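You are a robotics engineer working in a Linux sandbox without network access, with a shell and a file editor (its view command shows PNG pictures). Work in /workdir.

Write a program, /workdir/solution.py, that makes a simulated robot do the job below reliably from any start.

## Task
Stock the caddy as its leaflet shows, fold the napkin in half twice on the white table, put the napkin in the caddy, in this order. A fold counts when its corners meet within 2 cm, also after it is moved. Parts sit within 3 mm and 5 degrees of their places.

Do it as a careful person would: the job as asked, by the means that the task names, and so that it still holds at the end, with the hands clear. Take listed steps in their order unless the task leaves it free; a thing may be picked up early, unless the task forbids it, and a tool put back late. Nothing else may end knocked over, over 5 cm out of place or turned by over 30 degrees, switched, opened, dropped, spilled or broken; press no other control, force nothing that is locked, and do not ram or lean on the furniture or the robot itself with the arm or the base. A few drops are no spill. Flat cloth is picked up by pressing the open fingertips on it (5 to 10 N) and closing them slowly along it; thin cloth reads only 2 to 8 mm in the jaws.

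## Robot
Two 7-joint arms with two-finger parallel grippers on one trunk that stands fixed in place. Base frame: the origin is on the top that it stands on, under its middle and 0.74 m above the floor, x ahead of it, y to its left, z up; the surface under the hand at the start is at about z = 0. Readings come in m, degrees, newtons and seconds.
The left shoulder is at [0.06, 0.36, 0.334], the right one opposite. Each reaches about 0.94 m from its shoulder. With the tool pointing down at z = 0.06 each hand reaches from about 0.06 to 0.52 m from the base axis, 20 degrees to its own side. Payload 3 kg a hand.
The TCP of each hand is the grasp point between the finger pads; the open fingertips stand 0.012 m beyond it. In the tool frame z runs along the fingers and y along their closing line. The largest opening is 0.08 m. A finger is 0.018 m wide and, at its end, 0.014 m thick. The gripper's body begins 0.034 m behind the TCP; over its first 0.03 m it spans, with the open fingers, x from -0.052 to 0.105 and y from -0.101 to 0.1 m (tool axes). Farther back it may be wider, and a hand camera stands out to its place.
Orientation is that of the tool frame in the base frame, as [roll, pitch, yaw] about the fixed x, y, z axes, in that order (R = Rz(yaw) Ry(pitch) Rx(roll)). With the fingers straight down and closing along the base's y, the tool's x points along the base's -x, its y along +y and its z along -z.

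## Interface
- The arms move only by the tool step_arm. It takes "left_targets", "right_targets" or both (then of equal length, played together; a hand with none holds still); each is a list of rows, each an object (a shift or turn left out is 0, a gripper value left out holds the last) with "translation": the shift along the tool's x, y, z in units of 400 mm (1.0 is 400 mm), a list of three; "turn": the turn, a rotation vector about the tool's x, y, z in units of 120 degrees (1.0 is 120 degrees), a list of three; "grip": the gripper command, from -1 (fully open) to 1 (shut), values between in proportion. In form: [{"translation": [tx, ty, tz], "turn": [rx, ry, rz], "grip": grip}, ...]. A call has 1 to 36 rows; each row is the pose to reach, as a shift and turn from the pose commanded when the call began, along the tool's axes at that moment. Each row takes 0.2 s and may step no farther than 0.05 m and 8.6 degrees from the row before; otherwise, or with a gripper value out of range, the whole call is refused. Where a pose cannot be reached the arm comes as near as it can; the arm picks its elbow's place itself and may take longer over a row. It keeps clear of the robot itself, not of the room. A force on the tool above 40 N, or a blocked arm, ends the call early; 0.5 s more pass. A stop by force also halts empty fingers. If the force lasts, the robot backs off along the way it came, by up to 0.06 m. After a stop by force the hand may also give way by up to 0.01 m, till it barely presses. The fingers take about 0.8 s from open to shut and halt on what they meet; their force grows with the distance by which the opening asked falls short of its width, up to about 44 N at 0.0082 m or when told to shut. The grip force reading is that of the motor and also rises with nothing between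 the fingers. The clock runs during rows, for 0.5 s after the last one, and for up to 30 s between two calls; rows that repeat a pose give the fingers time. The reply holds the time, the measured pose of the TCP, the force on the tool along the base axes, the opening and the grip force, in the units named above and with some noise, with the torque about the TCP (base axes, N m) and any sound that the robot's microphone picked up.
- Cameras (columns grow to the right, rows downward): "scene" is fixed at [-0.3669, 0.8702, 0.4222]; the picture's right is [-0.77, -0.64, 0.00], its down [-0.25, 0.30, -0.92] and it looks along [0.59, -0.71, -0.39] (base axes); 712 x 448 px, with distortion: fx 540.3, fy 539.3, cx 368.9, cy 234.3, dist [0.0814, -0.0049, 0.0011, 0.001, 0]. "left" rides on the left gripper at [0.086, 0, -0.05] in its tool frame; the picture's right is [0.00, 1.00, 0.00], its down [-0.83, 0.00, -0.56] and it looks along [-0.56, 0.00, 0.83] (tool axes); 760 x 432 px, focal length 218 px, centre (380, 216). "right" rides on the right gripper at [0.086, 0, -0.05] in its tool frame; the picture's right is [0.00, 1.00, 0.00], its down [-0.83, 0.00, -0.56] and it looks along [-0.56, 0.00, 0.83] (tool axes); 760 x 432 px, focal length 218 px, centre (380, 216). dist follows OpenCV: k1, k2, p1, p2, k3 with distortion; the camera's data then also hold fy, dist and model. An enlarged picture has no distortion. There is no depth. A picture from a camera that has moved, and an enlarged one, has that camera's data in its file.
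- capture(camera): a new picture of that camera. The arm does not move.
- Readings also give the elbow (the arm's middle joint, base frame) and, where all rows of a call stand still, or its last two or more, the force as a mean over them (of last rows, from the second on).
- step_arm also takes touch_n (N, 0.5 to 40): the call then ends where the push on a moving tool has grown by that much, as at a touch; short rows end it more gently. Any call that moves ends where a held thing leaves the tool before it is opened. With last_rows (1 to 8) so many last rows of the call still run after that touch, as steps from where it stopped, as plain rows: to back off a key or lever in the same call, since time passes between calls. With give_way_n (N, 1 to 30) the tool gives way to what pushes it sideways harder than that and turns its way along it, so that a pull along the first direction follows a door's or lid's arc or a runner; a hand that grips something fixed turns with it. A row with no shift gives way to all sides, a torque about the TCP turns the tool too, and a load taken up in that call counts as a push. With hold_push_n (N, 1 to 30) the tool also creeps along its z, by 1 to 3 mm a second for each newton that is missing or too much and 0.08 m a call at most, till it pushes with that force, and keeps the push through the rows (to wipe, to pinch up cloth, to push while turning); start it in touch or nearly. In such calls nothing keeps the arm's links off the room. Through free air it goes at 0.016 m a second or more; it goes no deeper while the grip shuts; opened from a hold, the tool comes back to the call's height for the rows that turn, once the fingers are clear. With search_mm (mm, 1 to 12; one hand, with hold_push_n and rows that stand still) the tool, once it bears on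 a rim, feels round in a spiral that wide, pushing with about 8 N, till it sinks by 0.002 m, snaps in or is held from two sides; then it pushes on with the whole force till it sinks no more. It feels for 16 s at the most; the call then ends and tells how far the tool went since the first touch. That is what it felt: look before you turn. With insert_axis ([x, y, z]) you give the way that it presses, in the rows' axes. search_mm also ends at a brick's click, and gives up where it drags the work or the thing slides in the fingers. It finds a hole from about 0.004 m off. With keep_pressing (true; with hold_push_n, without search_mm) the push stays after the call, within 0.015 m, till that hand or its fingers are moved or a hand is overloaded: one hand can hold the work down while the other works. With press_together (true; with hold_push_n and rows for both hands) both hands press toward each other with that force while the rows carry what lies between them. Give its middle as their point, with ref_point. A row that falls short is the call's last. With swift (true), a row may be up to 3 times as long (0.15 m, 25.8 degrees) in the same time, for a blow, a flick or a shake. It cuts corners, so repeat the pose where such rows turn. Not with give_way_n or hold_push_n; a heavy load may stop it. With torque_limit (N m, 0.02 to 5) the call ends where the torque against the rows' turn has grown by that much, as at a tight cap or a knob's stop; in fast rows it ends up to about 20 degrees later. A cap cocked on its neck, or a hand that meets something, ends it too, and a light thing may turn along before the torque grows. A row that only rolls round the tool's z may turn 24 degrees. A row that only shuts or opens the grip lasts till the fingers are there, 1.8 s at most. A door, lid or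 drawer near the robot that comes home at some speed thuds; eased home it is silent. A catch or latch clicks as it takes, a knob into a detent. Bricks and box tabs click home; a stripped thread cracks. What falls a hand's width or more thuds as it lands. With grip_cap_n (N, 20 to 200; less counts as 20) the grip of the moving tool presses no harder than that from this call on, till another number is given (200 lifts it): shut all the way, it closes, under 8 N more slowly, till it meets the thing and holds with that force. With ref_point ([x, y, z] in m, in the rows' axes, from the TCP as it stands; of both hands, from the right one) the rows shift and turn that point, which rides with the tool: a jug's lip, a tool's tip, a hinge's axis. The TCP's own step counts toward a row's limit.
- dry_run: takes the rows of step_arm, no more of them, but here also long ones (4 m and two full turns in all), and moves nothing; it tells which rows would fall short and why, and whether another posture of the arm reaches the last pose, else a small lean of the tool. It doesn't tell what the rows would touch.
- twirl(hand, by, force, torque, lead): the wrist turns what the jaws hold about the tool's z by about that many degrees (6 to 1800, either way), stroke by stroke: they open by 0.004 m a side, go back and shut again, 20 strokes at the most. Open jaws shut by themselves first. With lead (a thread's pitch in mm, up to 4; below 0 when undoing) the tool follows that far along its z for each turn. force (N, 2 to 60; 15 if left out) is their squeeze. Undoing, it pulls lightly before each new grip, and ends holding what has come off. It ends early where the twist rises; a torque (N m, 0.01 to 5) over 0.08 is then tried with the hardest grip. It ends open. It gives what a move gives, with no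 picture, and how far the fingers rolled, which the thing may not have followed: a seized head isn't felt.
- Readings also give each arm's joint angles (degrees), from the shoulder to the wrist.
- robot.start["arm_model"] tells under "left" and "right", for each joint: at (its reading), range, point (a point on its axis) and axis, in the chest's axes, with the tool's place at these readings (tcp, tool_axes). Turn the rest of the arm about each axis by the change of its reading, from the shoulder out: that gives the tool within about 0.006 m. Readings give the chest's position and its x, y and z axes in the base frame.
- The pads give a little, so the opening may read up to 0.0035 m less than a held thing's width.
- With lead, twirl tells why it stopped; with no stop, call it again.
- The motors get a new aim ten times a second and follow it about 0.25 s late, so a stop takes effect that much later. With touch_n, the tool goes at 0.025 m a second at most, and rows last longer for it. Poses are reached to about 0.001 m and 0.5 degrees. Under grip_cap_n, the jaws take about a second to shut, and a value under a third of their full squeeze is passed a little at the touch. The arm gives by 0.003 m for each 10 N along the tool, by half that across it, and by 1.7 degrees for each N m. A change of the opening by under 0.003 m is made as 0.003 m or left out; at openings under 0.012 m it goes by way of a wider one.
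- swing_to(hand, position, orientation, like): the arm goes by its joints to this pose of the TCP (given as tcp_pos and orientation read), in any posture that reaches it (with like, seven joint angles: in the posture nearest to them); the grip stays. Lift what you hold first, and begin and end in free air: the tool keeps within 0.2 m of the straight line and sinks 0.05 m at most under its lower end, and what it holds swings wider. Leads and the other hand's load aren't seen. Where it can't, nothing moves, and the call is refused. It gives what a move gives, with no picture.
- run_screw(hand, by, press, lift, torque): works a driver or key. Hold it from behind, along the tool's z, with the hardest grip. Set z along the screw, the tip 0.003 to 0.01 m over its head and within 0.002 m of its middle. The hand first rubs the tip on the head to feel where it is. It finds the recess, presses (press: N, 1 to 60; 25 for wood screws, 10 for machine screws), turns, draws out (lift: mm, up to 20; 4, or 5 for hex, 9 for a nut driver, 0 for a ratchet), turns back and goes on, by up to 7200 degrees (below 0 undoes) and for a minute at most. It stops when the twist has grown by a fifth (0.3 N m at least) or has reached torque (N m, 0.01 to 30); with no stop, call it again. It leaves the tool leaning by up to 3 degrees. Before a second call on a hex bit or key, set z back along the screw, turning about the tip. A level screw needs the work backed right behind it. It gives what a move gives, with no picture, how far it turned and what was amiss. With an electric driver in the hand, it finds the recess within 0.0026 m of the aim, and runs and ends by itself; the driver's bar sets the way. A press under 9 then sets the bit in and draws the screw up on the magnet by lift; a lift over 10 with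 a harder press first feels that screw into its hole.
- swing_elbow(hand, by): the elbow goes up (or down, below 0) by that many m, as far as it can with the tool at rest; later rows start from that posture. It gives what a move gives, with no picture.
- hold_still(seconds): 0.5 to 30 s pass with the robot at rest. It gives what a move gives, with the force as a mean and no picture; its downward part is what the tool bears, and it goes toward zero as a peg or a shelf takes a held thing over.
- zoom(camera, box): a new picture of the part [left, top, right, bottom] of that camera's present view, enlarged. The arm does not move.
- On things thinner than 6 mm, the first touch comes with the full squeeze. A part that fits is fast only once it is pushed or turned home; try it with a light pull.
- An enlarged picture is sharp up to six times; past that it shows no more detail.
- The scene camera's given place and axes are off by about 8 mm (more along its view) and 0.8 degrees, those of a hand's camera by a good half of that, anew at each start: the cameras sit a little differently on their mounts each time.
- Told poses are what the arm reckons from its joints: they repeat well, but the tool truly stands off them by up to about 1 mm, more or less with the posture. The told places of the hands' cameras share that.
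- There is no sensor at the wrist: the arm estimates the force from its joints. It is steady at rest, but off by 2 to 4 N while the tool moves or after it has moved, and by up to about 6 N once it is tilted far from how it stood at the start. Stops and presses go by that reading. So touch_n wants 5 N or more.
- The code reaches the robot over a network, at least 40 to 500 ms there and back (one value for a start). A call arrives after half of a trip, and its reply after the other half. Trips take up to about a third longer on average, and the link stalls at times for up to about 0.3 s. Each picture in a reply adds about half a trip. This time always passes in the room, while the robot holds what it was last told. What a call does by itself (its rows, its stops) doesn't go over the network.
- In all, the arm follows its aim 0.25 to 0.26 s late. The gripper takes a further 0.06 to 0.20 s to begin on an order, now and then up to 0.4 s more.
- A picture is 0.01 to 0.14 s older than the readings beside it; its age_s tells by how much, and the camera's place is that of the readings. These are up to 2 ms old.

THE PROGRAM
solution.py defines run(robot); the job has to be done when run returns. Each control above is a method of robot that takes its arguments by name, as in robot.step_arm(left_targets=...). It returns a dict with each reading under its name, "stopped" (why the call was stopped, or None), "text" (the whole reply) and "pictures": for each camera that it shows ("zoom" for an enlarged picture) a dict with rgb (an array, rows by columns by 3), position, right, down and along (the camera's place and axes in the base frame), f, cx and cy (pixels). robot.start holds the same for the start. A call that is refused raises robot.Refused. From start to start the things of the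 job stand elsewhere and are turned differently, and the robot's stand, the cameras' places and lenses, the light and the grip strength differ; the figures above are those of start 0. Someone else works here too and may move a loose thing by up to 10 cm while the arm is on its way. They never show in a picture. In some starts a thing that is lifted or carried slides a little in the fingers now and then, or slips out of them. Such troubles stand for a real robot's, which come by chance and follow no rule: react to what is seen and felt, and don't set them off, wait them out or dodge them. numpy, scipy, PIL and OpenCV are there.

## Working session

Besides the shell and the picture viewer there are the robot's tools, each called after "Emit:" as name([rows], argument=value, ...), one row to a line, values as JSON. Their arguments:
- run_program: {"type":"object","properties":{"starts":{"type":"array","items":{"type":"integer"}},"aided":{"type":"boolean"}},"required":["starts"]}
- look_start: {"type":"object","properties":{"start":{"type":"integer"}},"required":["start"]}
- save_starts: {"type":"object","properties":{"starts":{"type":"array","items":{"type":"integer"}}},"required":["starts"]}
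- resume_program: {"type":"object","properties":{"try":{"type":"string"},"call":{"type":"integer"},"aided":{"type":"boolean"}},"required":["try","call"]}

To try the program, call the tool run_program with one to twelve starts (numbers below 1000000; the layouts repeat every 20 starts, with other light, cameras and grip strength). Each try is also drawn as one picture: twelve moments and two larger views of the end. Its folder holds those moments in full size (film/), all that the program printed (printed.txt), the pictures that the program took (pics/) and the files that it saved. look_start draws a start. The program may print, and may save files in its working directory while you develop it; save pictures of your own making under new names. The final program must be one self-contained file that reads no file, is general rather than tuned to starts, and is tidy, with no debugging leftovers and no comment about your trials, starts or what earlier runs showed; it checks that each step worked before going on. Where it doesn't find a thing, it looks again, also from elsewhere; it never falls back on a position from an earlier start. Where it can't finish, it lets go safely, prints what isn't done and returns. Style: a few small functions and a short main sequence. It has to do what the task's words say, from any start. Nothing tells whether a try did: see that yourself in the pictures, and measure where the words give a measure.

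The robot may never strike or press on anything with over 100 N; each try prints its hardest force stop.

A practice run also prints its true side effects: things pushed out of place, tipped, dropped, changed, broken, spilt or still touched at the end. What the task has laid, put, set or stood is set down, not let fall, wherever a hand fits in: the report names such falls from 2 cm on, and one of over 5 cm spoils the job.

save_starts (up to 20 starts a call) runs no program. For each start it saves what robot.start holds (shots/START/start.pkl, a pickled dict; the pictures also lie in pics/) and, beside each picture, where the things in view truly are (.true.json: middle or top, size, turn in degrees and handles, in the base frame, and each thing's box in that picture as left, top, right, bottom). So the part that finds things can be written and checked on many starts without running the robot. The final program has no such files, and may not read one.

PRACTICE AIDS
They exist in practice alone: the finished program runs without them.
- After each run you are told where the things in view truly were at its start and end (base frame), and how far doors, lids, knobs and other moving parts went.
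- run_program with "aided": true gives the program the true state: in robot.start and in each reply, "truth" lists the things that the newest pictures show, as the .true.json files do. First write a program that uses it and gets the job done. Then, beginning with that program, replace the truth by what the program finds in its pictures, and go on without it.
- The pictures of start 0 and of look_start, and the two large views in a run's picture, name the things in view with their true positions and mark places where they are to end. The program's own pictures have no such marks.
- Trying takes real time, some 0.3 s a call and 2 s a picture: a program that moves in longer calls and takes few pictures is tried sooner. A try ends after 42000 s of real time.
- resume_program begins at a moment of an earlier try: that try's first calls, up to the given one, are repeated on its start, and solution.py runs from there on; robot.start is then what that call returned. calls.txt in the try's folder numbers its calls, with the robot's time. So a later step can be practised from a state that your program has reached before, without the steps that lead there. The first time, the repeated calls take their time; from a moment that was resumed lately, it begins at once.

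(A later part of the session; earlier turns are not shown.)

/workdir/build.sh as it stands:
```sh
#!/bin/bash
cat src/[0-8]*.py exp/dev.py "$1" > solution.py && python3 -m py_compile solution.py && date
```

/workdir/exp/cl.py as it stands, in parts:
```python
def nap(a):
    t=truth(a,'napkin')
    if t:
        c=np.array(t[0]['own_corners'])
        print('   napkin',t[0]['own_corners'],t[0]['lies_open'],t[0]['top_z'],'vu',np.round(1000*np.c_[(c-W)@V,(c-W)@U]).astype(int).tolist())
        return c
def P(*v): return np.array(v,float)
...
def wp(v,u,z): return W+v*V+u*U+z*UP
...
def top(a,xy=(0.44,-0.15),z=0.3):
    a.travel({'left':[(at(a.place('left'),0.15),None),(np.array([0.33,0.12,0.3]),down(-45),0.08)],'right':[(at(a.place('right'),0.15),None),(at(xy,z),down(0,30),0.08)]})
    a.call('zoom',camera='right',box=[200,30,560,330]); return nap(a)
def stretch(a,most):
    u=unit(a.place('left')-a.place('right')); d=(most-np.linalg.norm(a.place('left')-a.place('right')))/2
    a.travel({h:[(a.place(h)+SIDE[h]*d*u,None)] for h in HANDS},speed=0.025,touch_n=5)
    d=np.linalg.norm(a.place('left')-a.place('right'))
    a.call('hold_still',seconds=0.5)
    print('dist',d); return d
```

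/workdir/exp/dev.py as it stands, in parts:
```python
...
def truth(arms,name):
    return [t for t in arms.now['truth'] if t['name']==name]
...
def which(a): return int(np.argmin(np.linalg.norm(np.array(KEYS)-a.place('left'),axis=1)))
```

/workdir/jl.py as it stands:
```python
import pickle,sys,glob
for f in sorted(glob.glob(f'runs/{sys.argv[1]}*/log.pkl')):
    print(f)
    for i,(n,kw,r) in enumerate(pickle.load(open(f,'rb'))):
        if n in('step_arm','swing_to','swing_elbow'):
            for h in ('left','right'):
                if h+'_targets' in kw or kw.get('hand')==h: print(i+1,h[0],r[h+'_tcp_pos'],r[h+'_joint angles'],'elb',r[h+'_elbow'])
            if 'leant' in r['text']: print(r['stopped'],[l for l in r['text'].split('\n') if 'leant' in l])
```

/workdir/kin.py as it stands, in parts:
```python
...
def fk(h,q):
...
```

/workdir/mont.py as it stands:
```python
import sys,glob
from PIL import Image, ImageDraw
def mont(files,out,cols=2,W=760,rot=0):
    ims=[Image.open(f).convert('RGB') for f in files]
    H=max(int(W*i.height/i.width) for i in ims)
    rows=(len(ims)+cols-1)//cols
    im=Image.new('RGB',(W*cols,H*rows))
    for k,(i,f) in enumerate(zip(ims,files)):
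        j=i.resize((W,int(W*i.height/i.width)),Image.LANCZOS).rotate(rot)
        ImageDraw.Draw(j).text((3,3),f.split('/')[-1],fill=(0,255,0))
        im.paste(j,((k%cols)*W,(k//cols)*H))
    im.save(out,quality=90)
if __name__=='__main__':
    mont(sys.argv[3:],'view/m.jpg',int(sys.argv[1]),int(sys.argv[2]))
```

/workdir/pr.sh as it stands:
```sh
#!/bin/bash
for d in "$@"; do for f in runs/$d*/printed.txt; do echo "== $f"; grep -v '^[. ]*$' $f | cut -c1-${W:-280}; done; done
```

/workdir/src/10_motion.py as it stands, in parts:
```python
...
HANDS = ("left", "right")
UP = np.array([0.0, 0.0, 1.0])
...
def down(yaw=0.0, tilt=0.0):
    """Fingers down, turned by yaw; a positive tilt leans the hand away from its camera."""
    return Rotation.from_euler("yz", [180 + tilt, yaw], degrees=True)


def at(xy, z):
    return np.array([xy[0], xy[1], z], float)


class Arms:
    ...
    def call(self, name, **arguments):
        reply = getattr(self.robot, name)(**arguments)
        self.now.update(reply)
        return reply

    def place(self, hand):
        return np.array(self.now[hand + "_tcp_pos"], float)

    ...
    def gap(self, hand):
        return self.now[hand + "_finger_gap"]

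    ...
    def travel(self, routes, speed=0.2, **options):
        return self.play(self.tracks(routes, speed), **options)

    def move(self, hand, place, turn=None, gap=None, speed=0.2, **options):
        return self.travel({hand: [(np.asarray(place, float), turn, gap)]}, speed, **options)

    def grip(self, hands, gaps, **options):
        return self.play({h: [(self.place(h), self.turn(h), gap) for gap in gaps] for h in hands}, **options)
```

```bash
cd /workdir; W=400 ./pr.sh 005 | grep -E '^(==|real|dist|#(5|6|8|9|11|12|13) )' | sed -E 's/o\[[^]]*\] //g' | cut -c1-210; python3 - <<'E'
import glob,mont
fs=[]
for s in (0,2,4):
    g=sorted(glob.glob(f'runs/005_start{s}/pics/*.png'))[4:]
    fs+=[g[0],g[1],g[-1]]
g=sorted(glob.glob(f'runs/005_start4/pics/*.png'));fs+=[g[3],g[-3],g[-2]]
mont.mont(fs,'view/m.jpg',3,560)
E
```

```text
== runs/005_start0/printed.txt
#5 t=9.5 r [ 0.3785 -0.3431  0.0193] F[-1.0, -0.6, 0.3] g0.0301/0.0  
#6 t=11.3 r [ 0.3788 -0.3433  0.0144] F[-0.2, -0.1, 0.4] g0.02/0.1 {'hold_push_n': 7} stops so far: 1, the hardest at 63 N | stopped in row 6 (right hand): the force on the tool passed its limit at 63 N (the re
#8 t=15.0 l [ 0.4852 -0.1435  0.0188] F[0.2, 0.5, 1.4] g0.0302/0.2  stops so far: 1, the hardest at 63 N
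#9 t=23.0 l [ 0.486  -0.1441  0.0138] F[-0.1, 0.9, 6.9] g0.002/12.3 {'hold_push_n': 7} stops so far: 1, the hardest at 63 N
#11 t=26.9 l [ 0.1908 -0.1369  0.3258] F[-0.4, -0.3, 0.0] g0.0018/12.1 r [ 0.3759 -0.3221  0.33  ] F[-0.7, 0.5, -2.2] g0.02/0.1  stops so far: 1, the hardest at 63 N
#12 t=31.5 l [ 0.1212 -0.0679  0.3244] F[-0.6, -0.5, 1.5] g0.0018/12.0 r [ 0.4458 -0.3924  0.3311] F[-0.7, -0.2, -0.9] g0.02/0.1 {'touch_n': 5} stops so far: 1, the hardest at 63 N
#13 t=32.6 l [ 0.1214 -0.0679  0.3243] F[-0.3, -0.6, 1.4] g0.0018/11.8 r [ 0.4457 -0.3923  0.3313] F[-0.6, -0.3, -1.1] g0.02/0.0 {'seconds': 0.5} stops so far: 1, the hardest at 63 N
dist 0.459031916101702
real 294.72533988952637 10:47:08
== runs/005_start1/printed.txt
#5 t=11.3 r [ 0.3783 -0.3424  0.0188] F[-1.2, 0.0, -0.7] g0.03/0.1  
#6 t=13.2 r [ 0.3784 -0.3427  0.0147] F[-0.2, 0.2, 0.9] g0.0201/0.1 {'hold_push_n': 7} stops so far: 1, the hardest at 54 N | stopped in row 6 (right hand): the force on the tool passed its limit at 54 N (the r
#8 t=17.6 l [ 0.455  -0.1357  0.0188] F[-0.3, -0.6, 0.7] g0.0303/0.0  stops so far: 1, the hardest at 54 N
#9 t=25.4 l [ 0.4551 -0.1355  0.014 ] F[-0.5, -1.1, 7.3] g0.0/4.4 {'hold_push_n': 7} stops so far: 1, the hardest at 54 N
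#11 t=29.5 l [ 0.1924 -0.1403  0.3274] F[1.5, -0.7, -1.0] g0.0/4.6 r [ 0.3762 -0.3215  0.3296] F[0.8, -0.7, -1.3] g0.0201/0.1  stops so far: 1, the hardest at 54 N
#12 t=34.5 l [ 0.1207 -0.0693  0.3264] F[2.0, -1.4, 0.4] g0.0/4.4 r [ 0.4486 -0.3931  0.3301] F[-0.5, 0.5, -1.7] g0.0201/0.1 {'touch_n': 5} stops so far: 1, the hardest at 54 N
#13 t=35.6 l [ 0.1208 -0.0693  0.3263] F[2.0, -1.4, 0.4] g0.0/4.2 r [ 0.4486 -0.393   0.3301] F[-0.5, 0.4, -1.6] g0.0201/0.1 {'seconds': 0.5} stops so far: 1, the hardest at 54 N
dist 0.4608454621670913
real 218.8858413696289 10:45:52
== runs/005_start2/printed.txt
#5 t=11.8 r [ 0.3779 -0.3437  0.0192] F[-0.7, 0.1, 1.7] g0.0299/0.1  
#6 t=19.8 r [ 0.3771 -0.3439  0.014 ] F[-1.9, 2.5, 2.6] g0.0022/5.5 {'hold_push_n': 7} 
#8 t=24.4 l [ 0.4729 -0.1808  0.0186] F[1.3, 0.8, -0.2] g0.0302/0.0  
#9 t=27.5 l [ 0.4736 -0.1808  0.014 ] F[-0.4, 3.9, 7.4] g0.0/18.1 {'hold_push_n': 7} 
#11 t=31.2 l [ 0.3243 -0.158   0.241 ] F[0.6, 1.9, 0.8] g0.0/18.2 r [ 0.3776 -0.3313  0.2539] F[-0.9, 0.7, -0.5] g0.0025/4.8  left hand out of reach, approached as far as the arm can: row 11 (row 11: the arm wo
#12 t=38.5 l [ 0.2826 -0.0255  0.2306] F[1.5, 1.2, 0.8] g0.0/18.9 r [ 0.4192 -0.464   0.263 ] F[-0.7, 2.1, 1.7] g0.0025/4.6 {'touch_n': 5} 
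#13 t=39.9 l [ 0.2827 -0.0256  0.2306] F[1.5, 1.2, 0.8] g0.0/19.1 r [ 0.4192 -0.464   0.2631] F[-0.7, 2.0, 1.3] g0.0025/4.9 {'seconds': 0.5} 
dist 0.46042542284283133
real 373.9870421886444 10:48:28
== runs/005_start3/printed.txt
#5 t=12.6 r [ 0.3784 -0.3425  0.0191] F[-0.7, -0.2, -1.0] g0.0297/0.0  
#6 t=14.9 r [ 0.3789 -0.3428  0.0139] F[-1.9, -1.5, 1.7] g0.0094/0.4 {'hold_push_n': 7} stops so far: 1, the hardest at 54 N | stopped in row 7 (right hand): the force on the tool passed its limit at 54 N (the 
#8 t=19.4 l [ 0.4455 -0.1338  0.0193] F[0.1, -0.4, 2.6] g0.0301/0.1  stops so far: 1, the hardest at 54 N
#9 t=27.8 l [ 0.4454 -0.1335  0.0153] F[-0.2, -1.4, 7.1] g0.0012/0.1 {'hold_push_n': 7} stops so far: 1, the hardest at 54 N
#11 t=32.7 l [ 0.1919 -0.1382  0.327 ] F[-0.9, -0.2, 1.9] g0.0009/0.1 r [ 0.3761 -0.3215  0.3293] F[-0.8, -0.9, 0.3] g0.0094/0.0  stops so far: 1, the hardest at 54 N
#12 t=37.8 l [ 0.1213 -0.0672  0.3251] F[0.8, -0.1, 1.7] g0.0009/0.0 r [ 0.4472 -0.3919  0.33  ] F[-1.4, -0.9, 0.0] g0.0094/0.0 {'touch_n': 5} stops so far: 1, the hardest at 54 N
#13 t=39.1 l [ 0.1214 -0.0673  0.3251] F[0.8, -0.1, 1.9] g0.0009/0.0 r [ 0.4471 -0.3917  0.3301] F[-1.3, -0.8, -0.1] g0.0094/0.0 {'seconds': 0.5} stops so far: 1, the hardest at 54 N
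dist 0.4600705489378776
real 250.77420616149902 10:46:25
== runs/005_start4/printed.txt
#5 t=10.7 r [ 0.3782 -0.3434  0.0191] F[-0.1, -2.5, 3.0] g0.0298/0.0  
#6 t=18.2 r [ 0.3785 -0.3438  0.0138] F[-0.9, -2.3, 11.8] g0.0023/10.9 {'hold_push_n': 7} 
#8 t=21.9 l [ 0.4843 -0.1436  0.0184] F[1.1, -1.2, 0.8] g0.0302/0.1  
#9 t=29.5 l [ 0.4847 -0.144   0.0135] F[0.5, 0.3, 5.8] g0.0019/14.0 {'hold_push_n': 7} 
#11 t=34.2 l [ 0.1936 -0.1386  0.3271] F[1.1, -0.6, 0.7] g0.0019/13.5 r [ 0.3756 -0.3208  0.3291] F[0.1, -1.3, 0.0] g0.0021/10.5  
#12 t=38.9 l [ 0.1208 -0.0676  0.3257] F[0.5, -0.6, -0.8] g0.0019/13.3 r [ 0.4472 -0.3921  0.3294] F[-0.1, 0.4, 2.0] g0.0021/10.9 {'touch_n': 5} 
#13 t=40.0 l [ 0.1212 -0.0678  0.3256] F[0.5, -0.3, -0.8] g0.0019/13.1 r [ 0.4472 -0.392   0.3295] F[-0.1, 0.4, 2.0] g0.0021/11.1 {'seconds': 0.5} 
dist 0.4602726365970499
real 363.3966474533081 10:48:14
== runs/005_start5/printed.txt
#5 t=12.2 r [ 0.3782 -0.3418  0.0195] F[-1.9, -1.0, -0.4] g0.0301/0.0  
#6 t=14.6 r [ 0.3778 -0.3422  0.0149] F[-0.9, 0.3, 0.9] g0.0094/0.1 {'hold_push_n': 7} stops so far: 1, the hardest at 50 N | stopped in row 7 (right hand): the force on the tool passed its limit at 50 N (the r
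#8 t=18.6 l [ 0.4547 -0.1349  0.0184] F[-1.0, -1.3, -1.5] g0.0299/0.0  stops so far: 1, the hardest at 50 N
#9 t=31.7 l [ 0.4552 -0.1351  0.014 ] F[-1.7, -1.1, 7.1] g0.0007/0.0 {'hold_push_n': 7} stops so far: 1, the hardest at 50 N
#11 t=36.0 l [ 0.1913 -0.1395  0.3257] F[0.9, -2.2, 1.0] g0.0007/0.1 r [ 0.3773 -0.3217  0.3295] F[0.7, -0.2, 0.9] g0.0094/0.1  stops so far: 1, the hardest at 50 N
#12 t=40.9 l [ 0.121  -0.0695  0.3244] F[-0.2, -2.1, 0.3] g0.0007/0.1 r [ 0.4483 -0.3912  0.3309] F[-1.4, -2.2, 1.0] g0.0094/0.0 {'touch_n': 5} stops so far: 1, the hardest at 50 N
#13 t=42.1 l [ 0.121  -0.0695  0.3245] F[-0.2, -2.2, 0.2] g0.0007/0.1 r [ 0.4482 -0.3913  0.331 ] F[-1.4, -2.4, 0.8] g0.0094/0.2 {'seconds': 0.5} stops so far: 1, the hardest at 50 N
dist 0.4589754132848512
real 275.9946537017822 10:46:49
```

View /workdir/view/m.jpg

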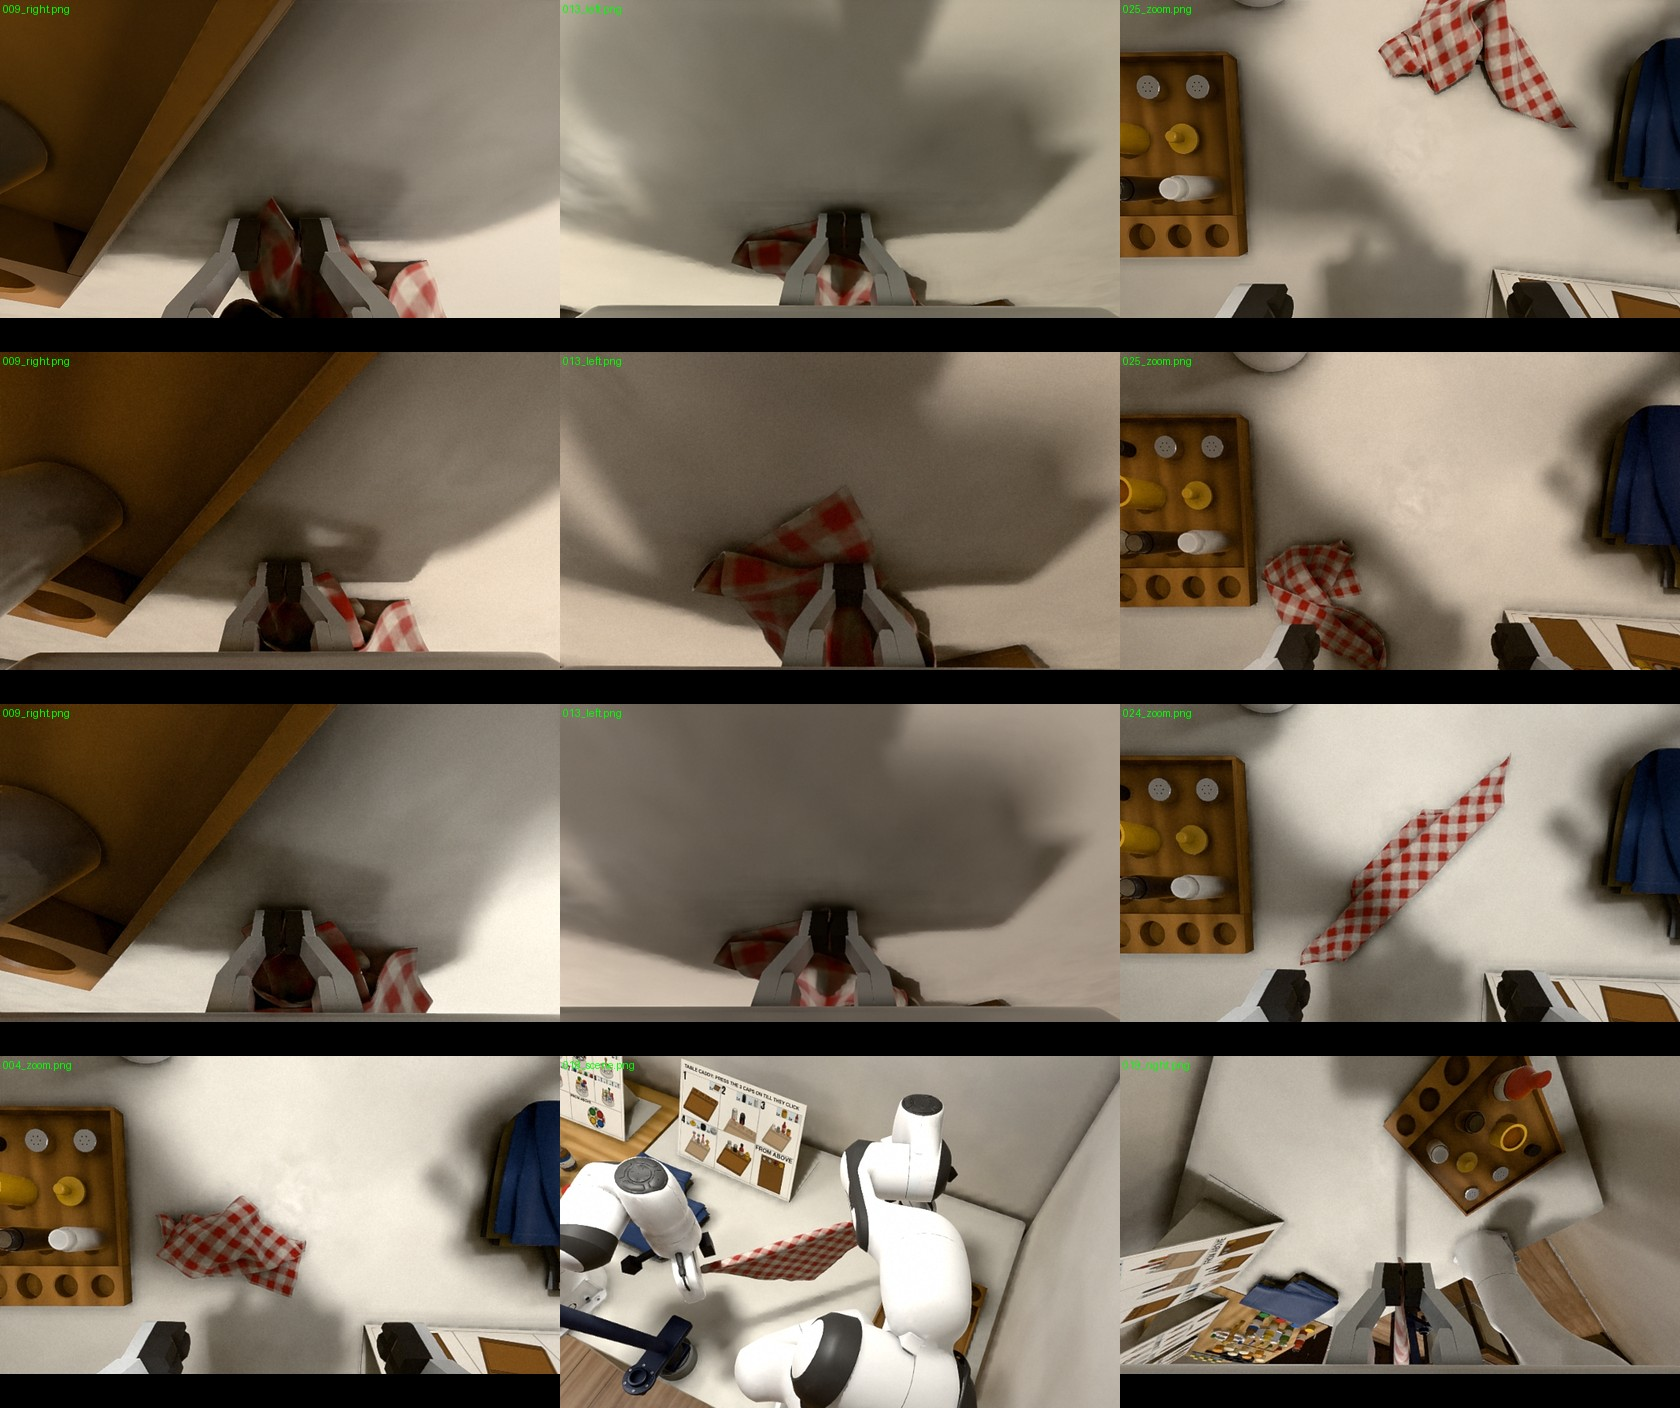

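```bash
cd /workdir && cat exp/cl.py - > exp/e6.py <<'E'
def pin(a,h,xy,R,w=0.035,n=10,push=6,**kw):
    for k in range(3):
        a.travel({h:[(at(xy,0.1 if k==0 else 0.04),R,w),(at(xy,0.019),None,w)]})
        a.grip([h],[w]*5+list(np.linspace(w,0,n+1)[1:]),hold_push_n=push,**kw)
        a.move(h,at(xy,0.04),gap=0)
        if a.gap(h)>0.001: return True
def main(a):
    c=nap(a)
    a.call('swing_to',hand='left',position=[0.33,0.05,0.25],orientation=[180,0,135],like=[48,-20,0,150,0,50,0])
    a.move('right',[0.45,-0.4,0.2],down(45,0))
    pin(a,'left',c[1][:2]+P(0.02,0.012),down(30))
    a.move('left',P(0.21,-0.03,0.08),down(-45))
    a.call('capture',camera='right'); c=nap(a)
    a.move('right',[0.38,-0.3,0.15],down(80,0))
    pin(a,'right',c[0][:2]+P(0.003,0.024),down(85))
    a.call('capture',camera='right'); nap(a)
    a.travel({h:[(wp(-0.12,SIDE[h]*0.135,0.1),down(45-SIDE[h]*45)),(wp(-0.1,SIDE[h]*0.135,0.38),None)] for h in HANDS})
    d=stretch(a,0.36)/2-0.007
    a.call('capture',camera='scene');a.call('capture',camera='right'); nap(a)
    a.travel({h:[(wp(-0.1,SIDE[h]*d,0.38),None),(wp(-0.17,SIDE[h]*d,0.35),None),(wp(-0.14,SIDE[h]*d,0.27),None),(wp(0.11,SIDE[h]*d,0.03),None),(wp(0.16,SIDE[h]*d,0.018),None)] for h in HANDS},speed=0.15)
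    a.grip(HANDS,[0.035])
    top(a)
    a.call('zoom',camera='right',box=[330,130,430,230])
E
./build.sh exp/e6.py
```

```text
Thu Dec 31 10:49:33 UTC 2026
```

Emit:
resume_program(try="003_start6", call=15, aided=true)

```text
start 6: the program ran to its end; ended at 81 s after 25 calls; force stops 0; side effects: none; picture: runs/006_start6/film.png
truly, at the start (base frame, m): white salt shaker middle [0.402, -0.447, 0.04], turned 90.0 degrees; black pepper shaker middle [0.402, -0.52, 0.04], turned 90.0 degrees; hot sauce bottle middle [0.402, -0.593, 0.064], turned -90.0 degrees; honey pot middle [0.328, -0.56, 0.031], turned 90.0 degrees; honey pot lid middle [0.328, -0.48, 0.021], turned 90.0 degrees; steel shaker cap middle [0.254, -0.447, 0.014], turned 90.0 degrees; steel shaker cap middle [0.254, -0.52, 0.014], turned 90.0 degrees; black sauce cap middle [0.254, -0.593, 0.015], turned 90.0 degrees; napkin middle [0.411, -0.239, 0.024], its own corners [[0.364, -0.354, 0.004], [0.411, -0.261, 0.001], [0.502, -0.132, 0.001], [0.342, -0.228, 0.006]], 22% lying open; white table top [0.365, -0.085, 0.0], turned -90.0 degrees; caddy top [0.328, -0.52, 0.006], turned -90.0 degrees; wooden table caddy middle [0.357, -0.52, 0.011], turned -90.0 degrees; leaflet middle [0.67, 0.295, 0.133], turned -87.0 degrees
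truly, at the end (base frame, m): white salt shaker middle [0.402, -0.447, 0.04], turned 90.0 degrees; black pepper shaker middle [0.402, -0.52, 0.04], turned 90.0 degrees; hot sauce bottle middle [0.402, -0.593, 0.064], turned -90.0 degrees; honey pot middle [0.328, -0.56, 0.031], turned 90.0 degrees; honey pot lid middle [0.328, -0.48, 0.021], turned 90.0 degrees; steel shaker cap middle [0.254, -0.447, 0.014], turned 90.0 degrees; steel shaker cap middle [0.254, -0.52, 0.014], turned 90.0 degrees; black sauce cap middle [0.254, -0.593, 0.015], turned 90.0 degrees; napkin middle [0.318, -0.211, 0.012], its own corners [[0.449, -0.338, 0.001], [0.212, -0.157, 0.001], [0.256, -0.022, 0.004], [0.39, -0.209, 0.001]], 34% lying open; white table top [0.365, -0.085, 0.0], turned -90.0 degrees; caddy top [0.328, -0.52, 0.006], turned -90.0 degrees; blue shorts middle [0.334, 0.352, 0.04], its own corners (two of the hem, then the upper outer ends) [[0.391, 0.168, 0.034], [0.407, 0.186, 0.042], [0.487, 0.3, 0.033], [0.487, 0.289, 0.042]], the middle of its top edge [0.495, 0.48, 0.048], 33% lying open; folded beige shorts middle [0.346, 0.325, 0.024], turned -89.0 degrees; folded grey shorts middle [0.338, 0.322, 0.008], turned -91.0 degrees; leaflet middle [0.67, 0.295, 0.133], turned -87.0 degrees
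```

```bash
cd /workdir; W=420 ./pr.sh 006| sed -E 's/o\[[^]]*\] //g' | cut -c1-300; python3 jl.py 006 | grep ' r '; python3 mont.py 3 560 $(ls runs/006_start6/pics/*.png | tail -6)
```

```text
== runs/006_start6/printed.txt
   napkin [[0.303, -0.286, 0.001], [0.255, -0.159, 0.001], [0.4, 0.118, 0.007], [0.326, -0.182, 0.029]] 0.3 0.052 vu [[-147, -52], [-91, 71], [207, 165], [-57, 5]]
#1 t=37.7 l [0.3299 0.0497 0.2503] F[1.7, -0.4, 0.4] g0.0798/0.0 {'hand': 'left', 'position': [0.33, 0.05, 0.25], 'orientation': [180, 0, 135], 'like': [48, -20, 0, 150, 0, 50, 0]} 
#2 t=40.5 r [ 0.4509 -0.3992  0.2012] F[0.6, 1.0, -0.1] g0.08/0.0  
#3 t=43.7 l [ 0.2748 -0.1482  0.0198] F[0.6, -0.8, 0.6] g0.0354/0.0  
#4 t=47.5 l [ 0.2751 -0.1488  0.0142] F[-0.3, -2.1, 6.0] g0.0017/40.9 {'hold_push_n': 6} 
#5 t=48.5 l [ 0.2746 -0.1459  0.037 ] F[-0.4, -1.1, 0.1] g0.0017/41.3  
#6 t=51.1 l [ 0.2097 -0.0307  0.0797] F[-0.4, -2.5, -0.1] g0.0016/40.3  
   napkin [[0.273, -0.289, 0.001], [0.219, -0.03, 0.035], [0.41, 0.112, 0.006], [0.22, -0.085, 0.037]] 0.33 0.077 vu [[-170, -33], [-25, 188], [210, 153], [-64, 148]]
#8 t=53.0 r [ 0.38   -0.2995  0.1493] F[-0.2, 0.3, 1.5] g0.08/0.1  
#9 t=55.2 r [ 0.3056 -0.275   0.1138] F[0.2, -0.9, -0.7] g0.0348/0.2  right hand out of reach, approached as far as the arm can: row 3 (row 3: the arm would meet the robot's body; short by 0.004 m and 0.0 degrees)
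#10 t=58.8 r [ 0.3058 -0.2744  0.098 ] F[-1.1, -0.3, 0.4] g0.0/31.8 {'hold_push_n': 6} 
#11 t=59.8 r [ 0.275  -0.2654  0.0403] F[0.0, 0.1, 1.9] g0.0/31.6  
#12 t=62.6 r [ 0.2762 -0.2653  0.0189] F[-0.3, 1.0, -0.9] g0.035/0.1  
#13 t=67.4 r [ 0.2757 -0.2653  0.0124] F[0.2, 1.1, 7.8] g0.0021/41.3 {'hold_push_n': 6} 
#14 t=68.3 r [ 0.2764 -0.2647  0.0385] F[0.3, -0.8, -1.1] g0.0021/41.6  
   napkin [[0.274, -0.287, 0.046], [0.219, -0.03, 0.036], [0.41, 0.111, 0.006], [0.218, -0.086, 0.038]] 0.32 0.078 vu [[-168, -33], [-25, 188], [209, 153], [-66, 149]]
#16 t=70.8 l [ 0.1935 -0.1307  0.1824] F[4.2, -4.8, -1.2] g0.0016/41.4 r [ 0.3856 -0.3187  0.205 ] F[-4.2, 5.3, -2.7] g0.0022/41.1  left hand out of reach, approached as far as the arm can: row 9 (row 9: the arm would meet the other arm; short by 0.025 m and 0.0 degrees)
#17 t=72.0 l [ 0.1929 -0.1301  0.1831] F[4.0, -4.0, 0.0] g0.0016/41.2 r [ 0.3866 -0.32    0.2051] F[-3.4, 2.2, -0.3] g0.0022/40.9 {'touch_n': 5} stopped in row 3 (left hand): the force on the tool changed by as much as was asked; the commanded pose now lies on the row's line, as far along as the too
#18 t=73.1 l [ 0.1929 -0.1301  0.1822] F[5.2, -4.8, -0.8] g0.0016/40.7 r [ 0.3866 -0.3199  0.205 ] F[-3.6, 2.1, -0.5] g0.0022/41.7 {'seconds': 0.5} 
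dist 0.27215014238467705
   napkin [[0.387, -0.342, 0.212], [0.199, -0.139, 0.138], [0.271, -0.009, 0.009], [0.375, -0.182, 0.001]] 0.28 0.213 vu [[-127, -151], [-117, 125], [26, 166], [-23, -30]]
#21 t=75.0 l [ 0.1938 -0.1305  0.195 ] F[3.3, -4.9, -0.1] g0.0016/40.5 r [ 0.3873 -0.319   0.23  ] F[-3.2, 3.3, -2.4] g0.0022/41.6  left hand out of reach, approached as far as the arm can: row 1 (row 1: the arm would meet the other arm; short by 0.015 m and 0.0 degrees)
#22 t=76.7 l [ 0.1934 -0.1305  0.1954] F[0.6, -1.6, -0.2] g0.0346/0.1 r [ 0.3869 -0.319   0.2301] F[-0.4, -0.1, -0.6] g0.0352/0.0  
#23 t=80.3 l [0.3285 0.122  0.3006] F[-0.3, -0.7, -0.6] g0.0796/0.1 r [ 0.4423 -0.1502  0.3002] F[0.8, -2.9, 0.3] g0.0798/0.0  
   napkin [[0.449, -0.338, 0.001], [0.212, -0.157, 0.001], [0.256, -0.022, 0.004], [0.39, -0.209, 0.001]] 0.34 0.054 vu [[-81, -192], [-120, 103], [6, 168], [-31, -59]]
real 293.48732352256775 10:54:43
2 r [0.4509, -0.3992, 0.2012] [-8.6, -14.0, 3.1, 156.2, 0.8, 37.7, -51.2] elb [0.0641, -0.3561, 0.661]
8 r [0.38, -0.2995, 0.1493] [5.8, -16.6, 5.9, 169.3, 4.1, 27.4, -72.3] elb [0.0479, -0.3531, 0.6602]
9 r [0.3056, -0.275, 0.1138] [-37.2, -66.1, 87.1, 173.8, 84.5, 66.4, -114.1] elb [-0.1189, -0.1209, 0.4662]
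10 r [0.3058, -0.2744, 0.098] [-39.7, -64.1, 91.4, 173.1, 88.2, 64.3, -115.7] elb [-0.1069, -0.114, 0.47]
11 r [0.275, -0.2654, 0.0403] [-40.6, -60.7, 108.9, 173.0, 105.4, 58.7, -116.5] elb [-0.108, -0.1128, 0.465]
12 r [0.2762, -0.2653, 0.0189] [-70.2, -31.4, 124.5, 167.8, 103.8, 26.5, -131.6] elb [0.0549, -0.1449, 0.5791]
13 r [0.2757, -0.2653, 0.0124] [-74.1, -31.6, 128.3, 166.8, 106.6, 25.4, -134.2] elb [0.065, -0.1411, 0.5761]
14 r [0.2764, -0.2647, 0.0385] [-70.4, -21.0, 121.7, 170.3, 95.1, 17.9, -127.1] elb [0.074, -0.1911, 0.6131]
16 r [0.3856, -0.3187, 0.205] [-45.0, -45.4, 59.5, 163.5, 48.2, 55.1, -117.8] elb [-0.0283, -0.171, 0.5861]
17 r [0.3866, -0.32, 0.2051] [-45.1, -45.0, 59.3, 163.3, 47.8, 54.9, -117.9] elb [-0.026, -0.1729, 0.5869]
21 r [0.3873, -0.319, 0.23] [-20.2, -34.5, 30.8, 164.4, 22.5, 48.4, -99.9] elb [-0.0382, -0.2789, 0.6349]
22 r [0.3869, -0.319, 0.2301] [-20.2, -34.6, 30.8, 164.5, 22.6, 48.4, -99.9] elb [-0.0388, -0.2789, 0.634]
23 r [0.4423, -0.1502, 0.3002] [-43.3, -0.6, 66.5, 121.6, 12.2, 86.8, 19.5] elb [0.133, -0.325, 0.6499]
```

View /workdir/view/m.jpg

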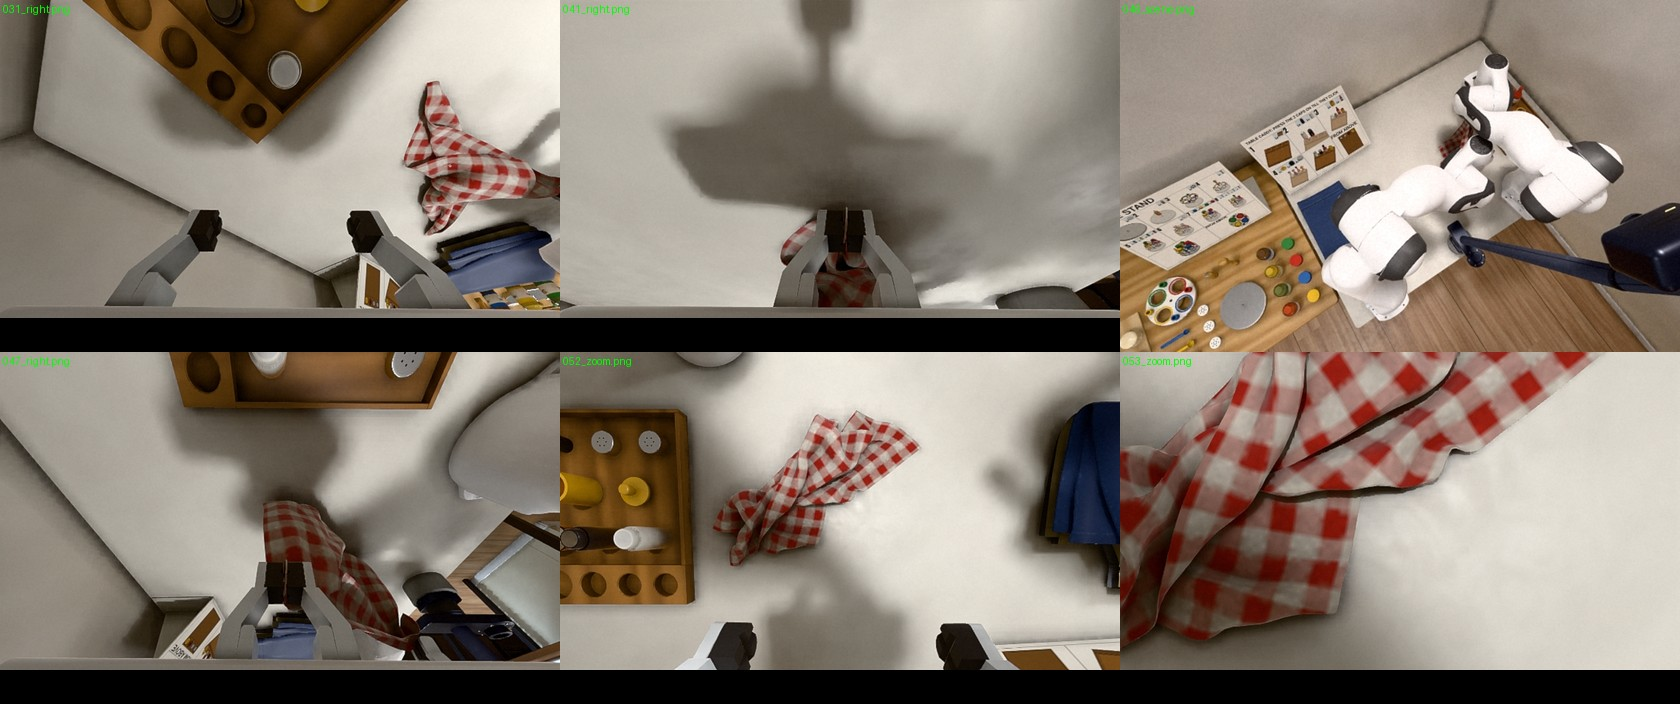

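```bash
cd /workdir
cat >> kin.py <<'E'
def skel(h,q):
    p,T,_,pt=fk(h,q);X,Y,Z=T.as_matrix().T
    return {'base':(pt[0]-[0,0,.33],pt[0]),'upper':(pt[0],pt[2]),'elb':(pt[2],pt[3]),'fore':(pt[3],pt[4]),'fore2':(pt[4]+0.384*_ax(h,q),pt[4]),'wrist':(pt[4],p-0.207*Z),'l7':(p-0.26*Z,p-0.1*Z),'hand':(p-0.065*Z-0.07*Y,p-0.065*Z+0.07*Y),'cam':(p-0.09*Z,p-0.055*Z+0.09*X),'fing':(p-0.04*Z,p)}
def _ax(h,q):
    _,_,J,pt=fk(h,q);a=J[3:,4]; return a*np.sign(a@(pt[3]-pt[4]))
def sd(a,b):
    t=np.linspace(0,1,25)[:,None];A=a[0]+t*(a[1]-a[0]);B=b[0]+t*(b[1]-b[0])
    return np.linalg.norm(A[:,None]-B,axis=2).min()
def near(ql,qr,n=3):
    L,Rr=skel('left',ql),skel('right',qr)
    return sorted((round(float(sd(a,b)),3),i,j) for i,a in L.items() for j,b in Rr.items())[:n]
E
python3 - <<'E'
import sys;sys.argv=['','none']
from kin import *
for f in sorted(glob.glob('runs/00[3-6]*/log.pkl')):
    last=None
    for i,(n,kw,r) in enumerate(pickle.load(open(f,'rb'))):
        if n=='step_arm':
            d=near(r['left_joint angles'],r['right_joint angles'])
            hit='other arm' in r['text']
            if hit or (d[0][0]<0.19 and d[0][0]!=last): print(f[5:15],i+1,'MEET' if hit else '',d)
            last=d[0][0]
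E
```

```text
004_start6 7 MEET [(0.191, 'fore2', 'fore2'), (0.192, 'cam', 'hand'), (0.202, 'cam', 'fing')]
004_start6 8  [(0.188, 'cam', 'hand'), (0.19, 'fore2', 'fore2'), (0.203, 'cam', 'fing')]
004_start6 10  [(0.189, 'cam', 'hand'), (0.189, 'fore2', 'fore2'), (0.204, 'cam', 'fing')]
004_start6 12  [(0.118, 'hand', 'hand'), (0.187, 'cam', 'hand'), (0.187, 'fing', 'hand')]
004_start6 14  [(0.145, 'hand', 'hand'), (0.213, 'cam', 'hand'), (0.213, 'fing', 'hand')]
004_start6 17  [(0.13, 'hand', 'hand'), (0.198, 'fing', 'hand'), (0.199, 'cam', 'hand')]
005_start2 8  [(0.183, 'hand', 'hand'), (0.184, 'fing', 'hand'), (0.184, 'hand', 'cam')]
005_start2 11 MEET [(0.171, 'l7', 'wrist'), (0.172, 'wrist', 'wrist'), (0.173, 'hand', 'hand')]
006_start6 9  [(0.165, 'l7', 'fore2'), (0.18, 'wrist', 'fore2'), (0.185, 'l7', 'fore')]
006_start6 10  [(0.158, 'l7', 'fore2'), (0.172, 'wrist', 'fore2'), (0.181, 'l7', 'fore')]
006_start6 11  [(0.162, 'l7', 'fore2'), (0.163, 'wrist', 'fore2'), (0.173, 'hand', 'fore2')]
006_start6 12  [(0.129, 'l7', 'fore2'), (0.143, 'wrist', 'fore2'), (0.157, 'hand', 'fore')]
006_start6 13  [(0.124, 'l7', 'fore2'), (0.138, 'wrist', 'fore2'), (0.152, 'hand', 'fore')]
006_start6 14  [(0.153, 'l7', 'fore2'), (0.163, 'wrist', 'fore2'), (0.169, 'hand', 'fore')]
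006_start6 16 MEET [(0.106, 'l7', 'fore2'), (0.114, 'l7', 'fore'), (0.138, 'wrist', 'fore')]
006_start6 17  [(0.109, 'l7', 'fore2'), (0.116, 'l7', 'fore'), (0.14, 'wrist', 'fore')]
006_start6 21 MEET [(0.173, 'l7', 'fore'), (0.173, 'l7', 'fore2'), (0.176, 'hand', 'hand')]
```

```bash
cd /workdir
cat exp/cl.py - > exp/e7.py <<'E'
def show(a,name):
    a.call('zoom',camera='right',box=[230,170,530,340])
    print('    ',name,[(t['centre'],t['tilt'],t['yaw'],t['foot_top_z']) for t in truth(a,name)])
def put(a,name,src,dst,zg,w,Rp,Rq,rise,seat,off,cap=False):
    h='right'; print('---',name)
    a.travel({h:[(at(a.place(h),0.16),None),(at(src,0.16),Rp,w+0.016),(at(src,zg+0.045),None)]})
    a.call('zoom',camera='right',box=[230,120,530,290])
    a.move(h,at(src,zg),speed=0.1)
    a.grip([h],[0])
    dst=P(*dst)+off
    z=zg+rise
    a.travel({h:[(at(src,z+0.012),None),(at(dst,z+0.012),Rq)]})
    show(a,name)
    a.move(h,at(dst,z+0.003),speed=0.05)
    r=a.move(h,at(dst,zg+seat-0.003),speed=0.02,touch_n=6)
    ax=list(Rq.inv().apply(-UP))
    if a.place(h)[2]>z-0.003:
        a.grip([h],[None]*3,hold_push_n=8,search_mm=5,insert_axis=ax)
    if cap:
        a.grip([h],[None]*8,hold_push_n=28,insert_axis=ax)
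    a.grip([h],[w+0.012])
    a.move(h,a.place(h)+0.05*UP)
    show(a,name)
def main(a):
    s=which(a)
    if s==4:
        a.travel({'right':[(P(0.4,-0.22,0.25),down(0))],'left':[(P(0.4,0.0,0.36),down(-90,-56))]})
        for yaw in (0,90,-90):
            a.move('right',[0.4,-0.22,0.25],down(yaw)); a.call('zoom',camera='left',box=[250,140,510,290])
        a.move('left',[0.33,0.12,0.3],down(-45))
    off={4:P(0,0),1:P(0.0015,0),2:P(0,0.003)}[s]
    H=[(0.475,-0.52+y) for y in(.0862,.0288,-.0288,-.0862)]
    put(a,'white salt shaker',(.402,-.447),H[0],0.052,0.035,down(-90),down(-90),0.016,0,off)
    put(a,'black pepper shaker',(.402,-.52),H[1],0.052,0.035,down(-90),down(-90),0.016,0,off)
    put(a,'hot sauce bottle',(.402,-.593),H[2],0.112,0.022,down(-90),down(-90),0.016,0,off)
    put(a,'honey pot',(.328,-.56),H[3],0.048,0.045,down(-115),down(-115),0.016,0,off)
    put(a,'honey pot lid',(.328,-.48),H[3],0.034,0.016,down(-115),down(-115),0.05,0.044,off)
    put(a,'steel shaker cap',(.254,-.447),H[0],0.022,0.034,down(0,18),down(60,18),0.068,0.056,off,True)
    put(a,'steel shaker cap',(.254,-.52),H[1],0.022,0.034,down(0,18),down(60,18),0.068,0.056,off,True)
    put(a,'black sauce cap',(.254,-.593),H[2],0.022,0.024,down(-90),down(-90),0.115,0.1,off,True)
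    a.move('right',[0.42,-0.52,0.2],down(0,20)); a.call('capture',camera='right')
E
./build.sh exp/e7.py
```

```text
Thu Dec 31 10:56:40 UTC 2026
```

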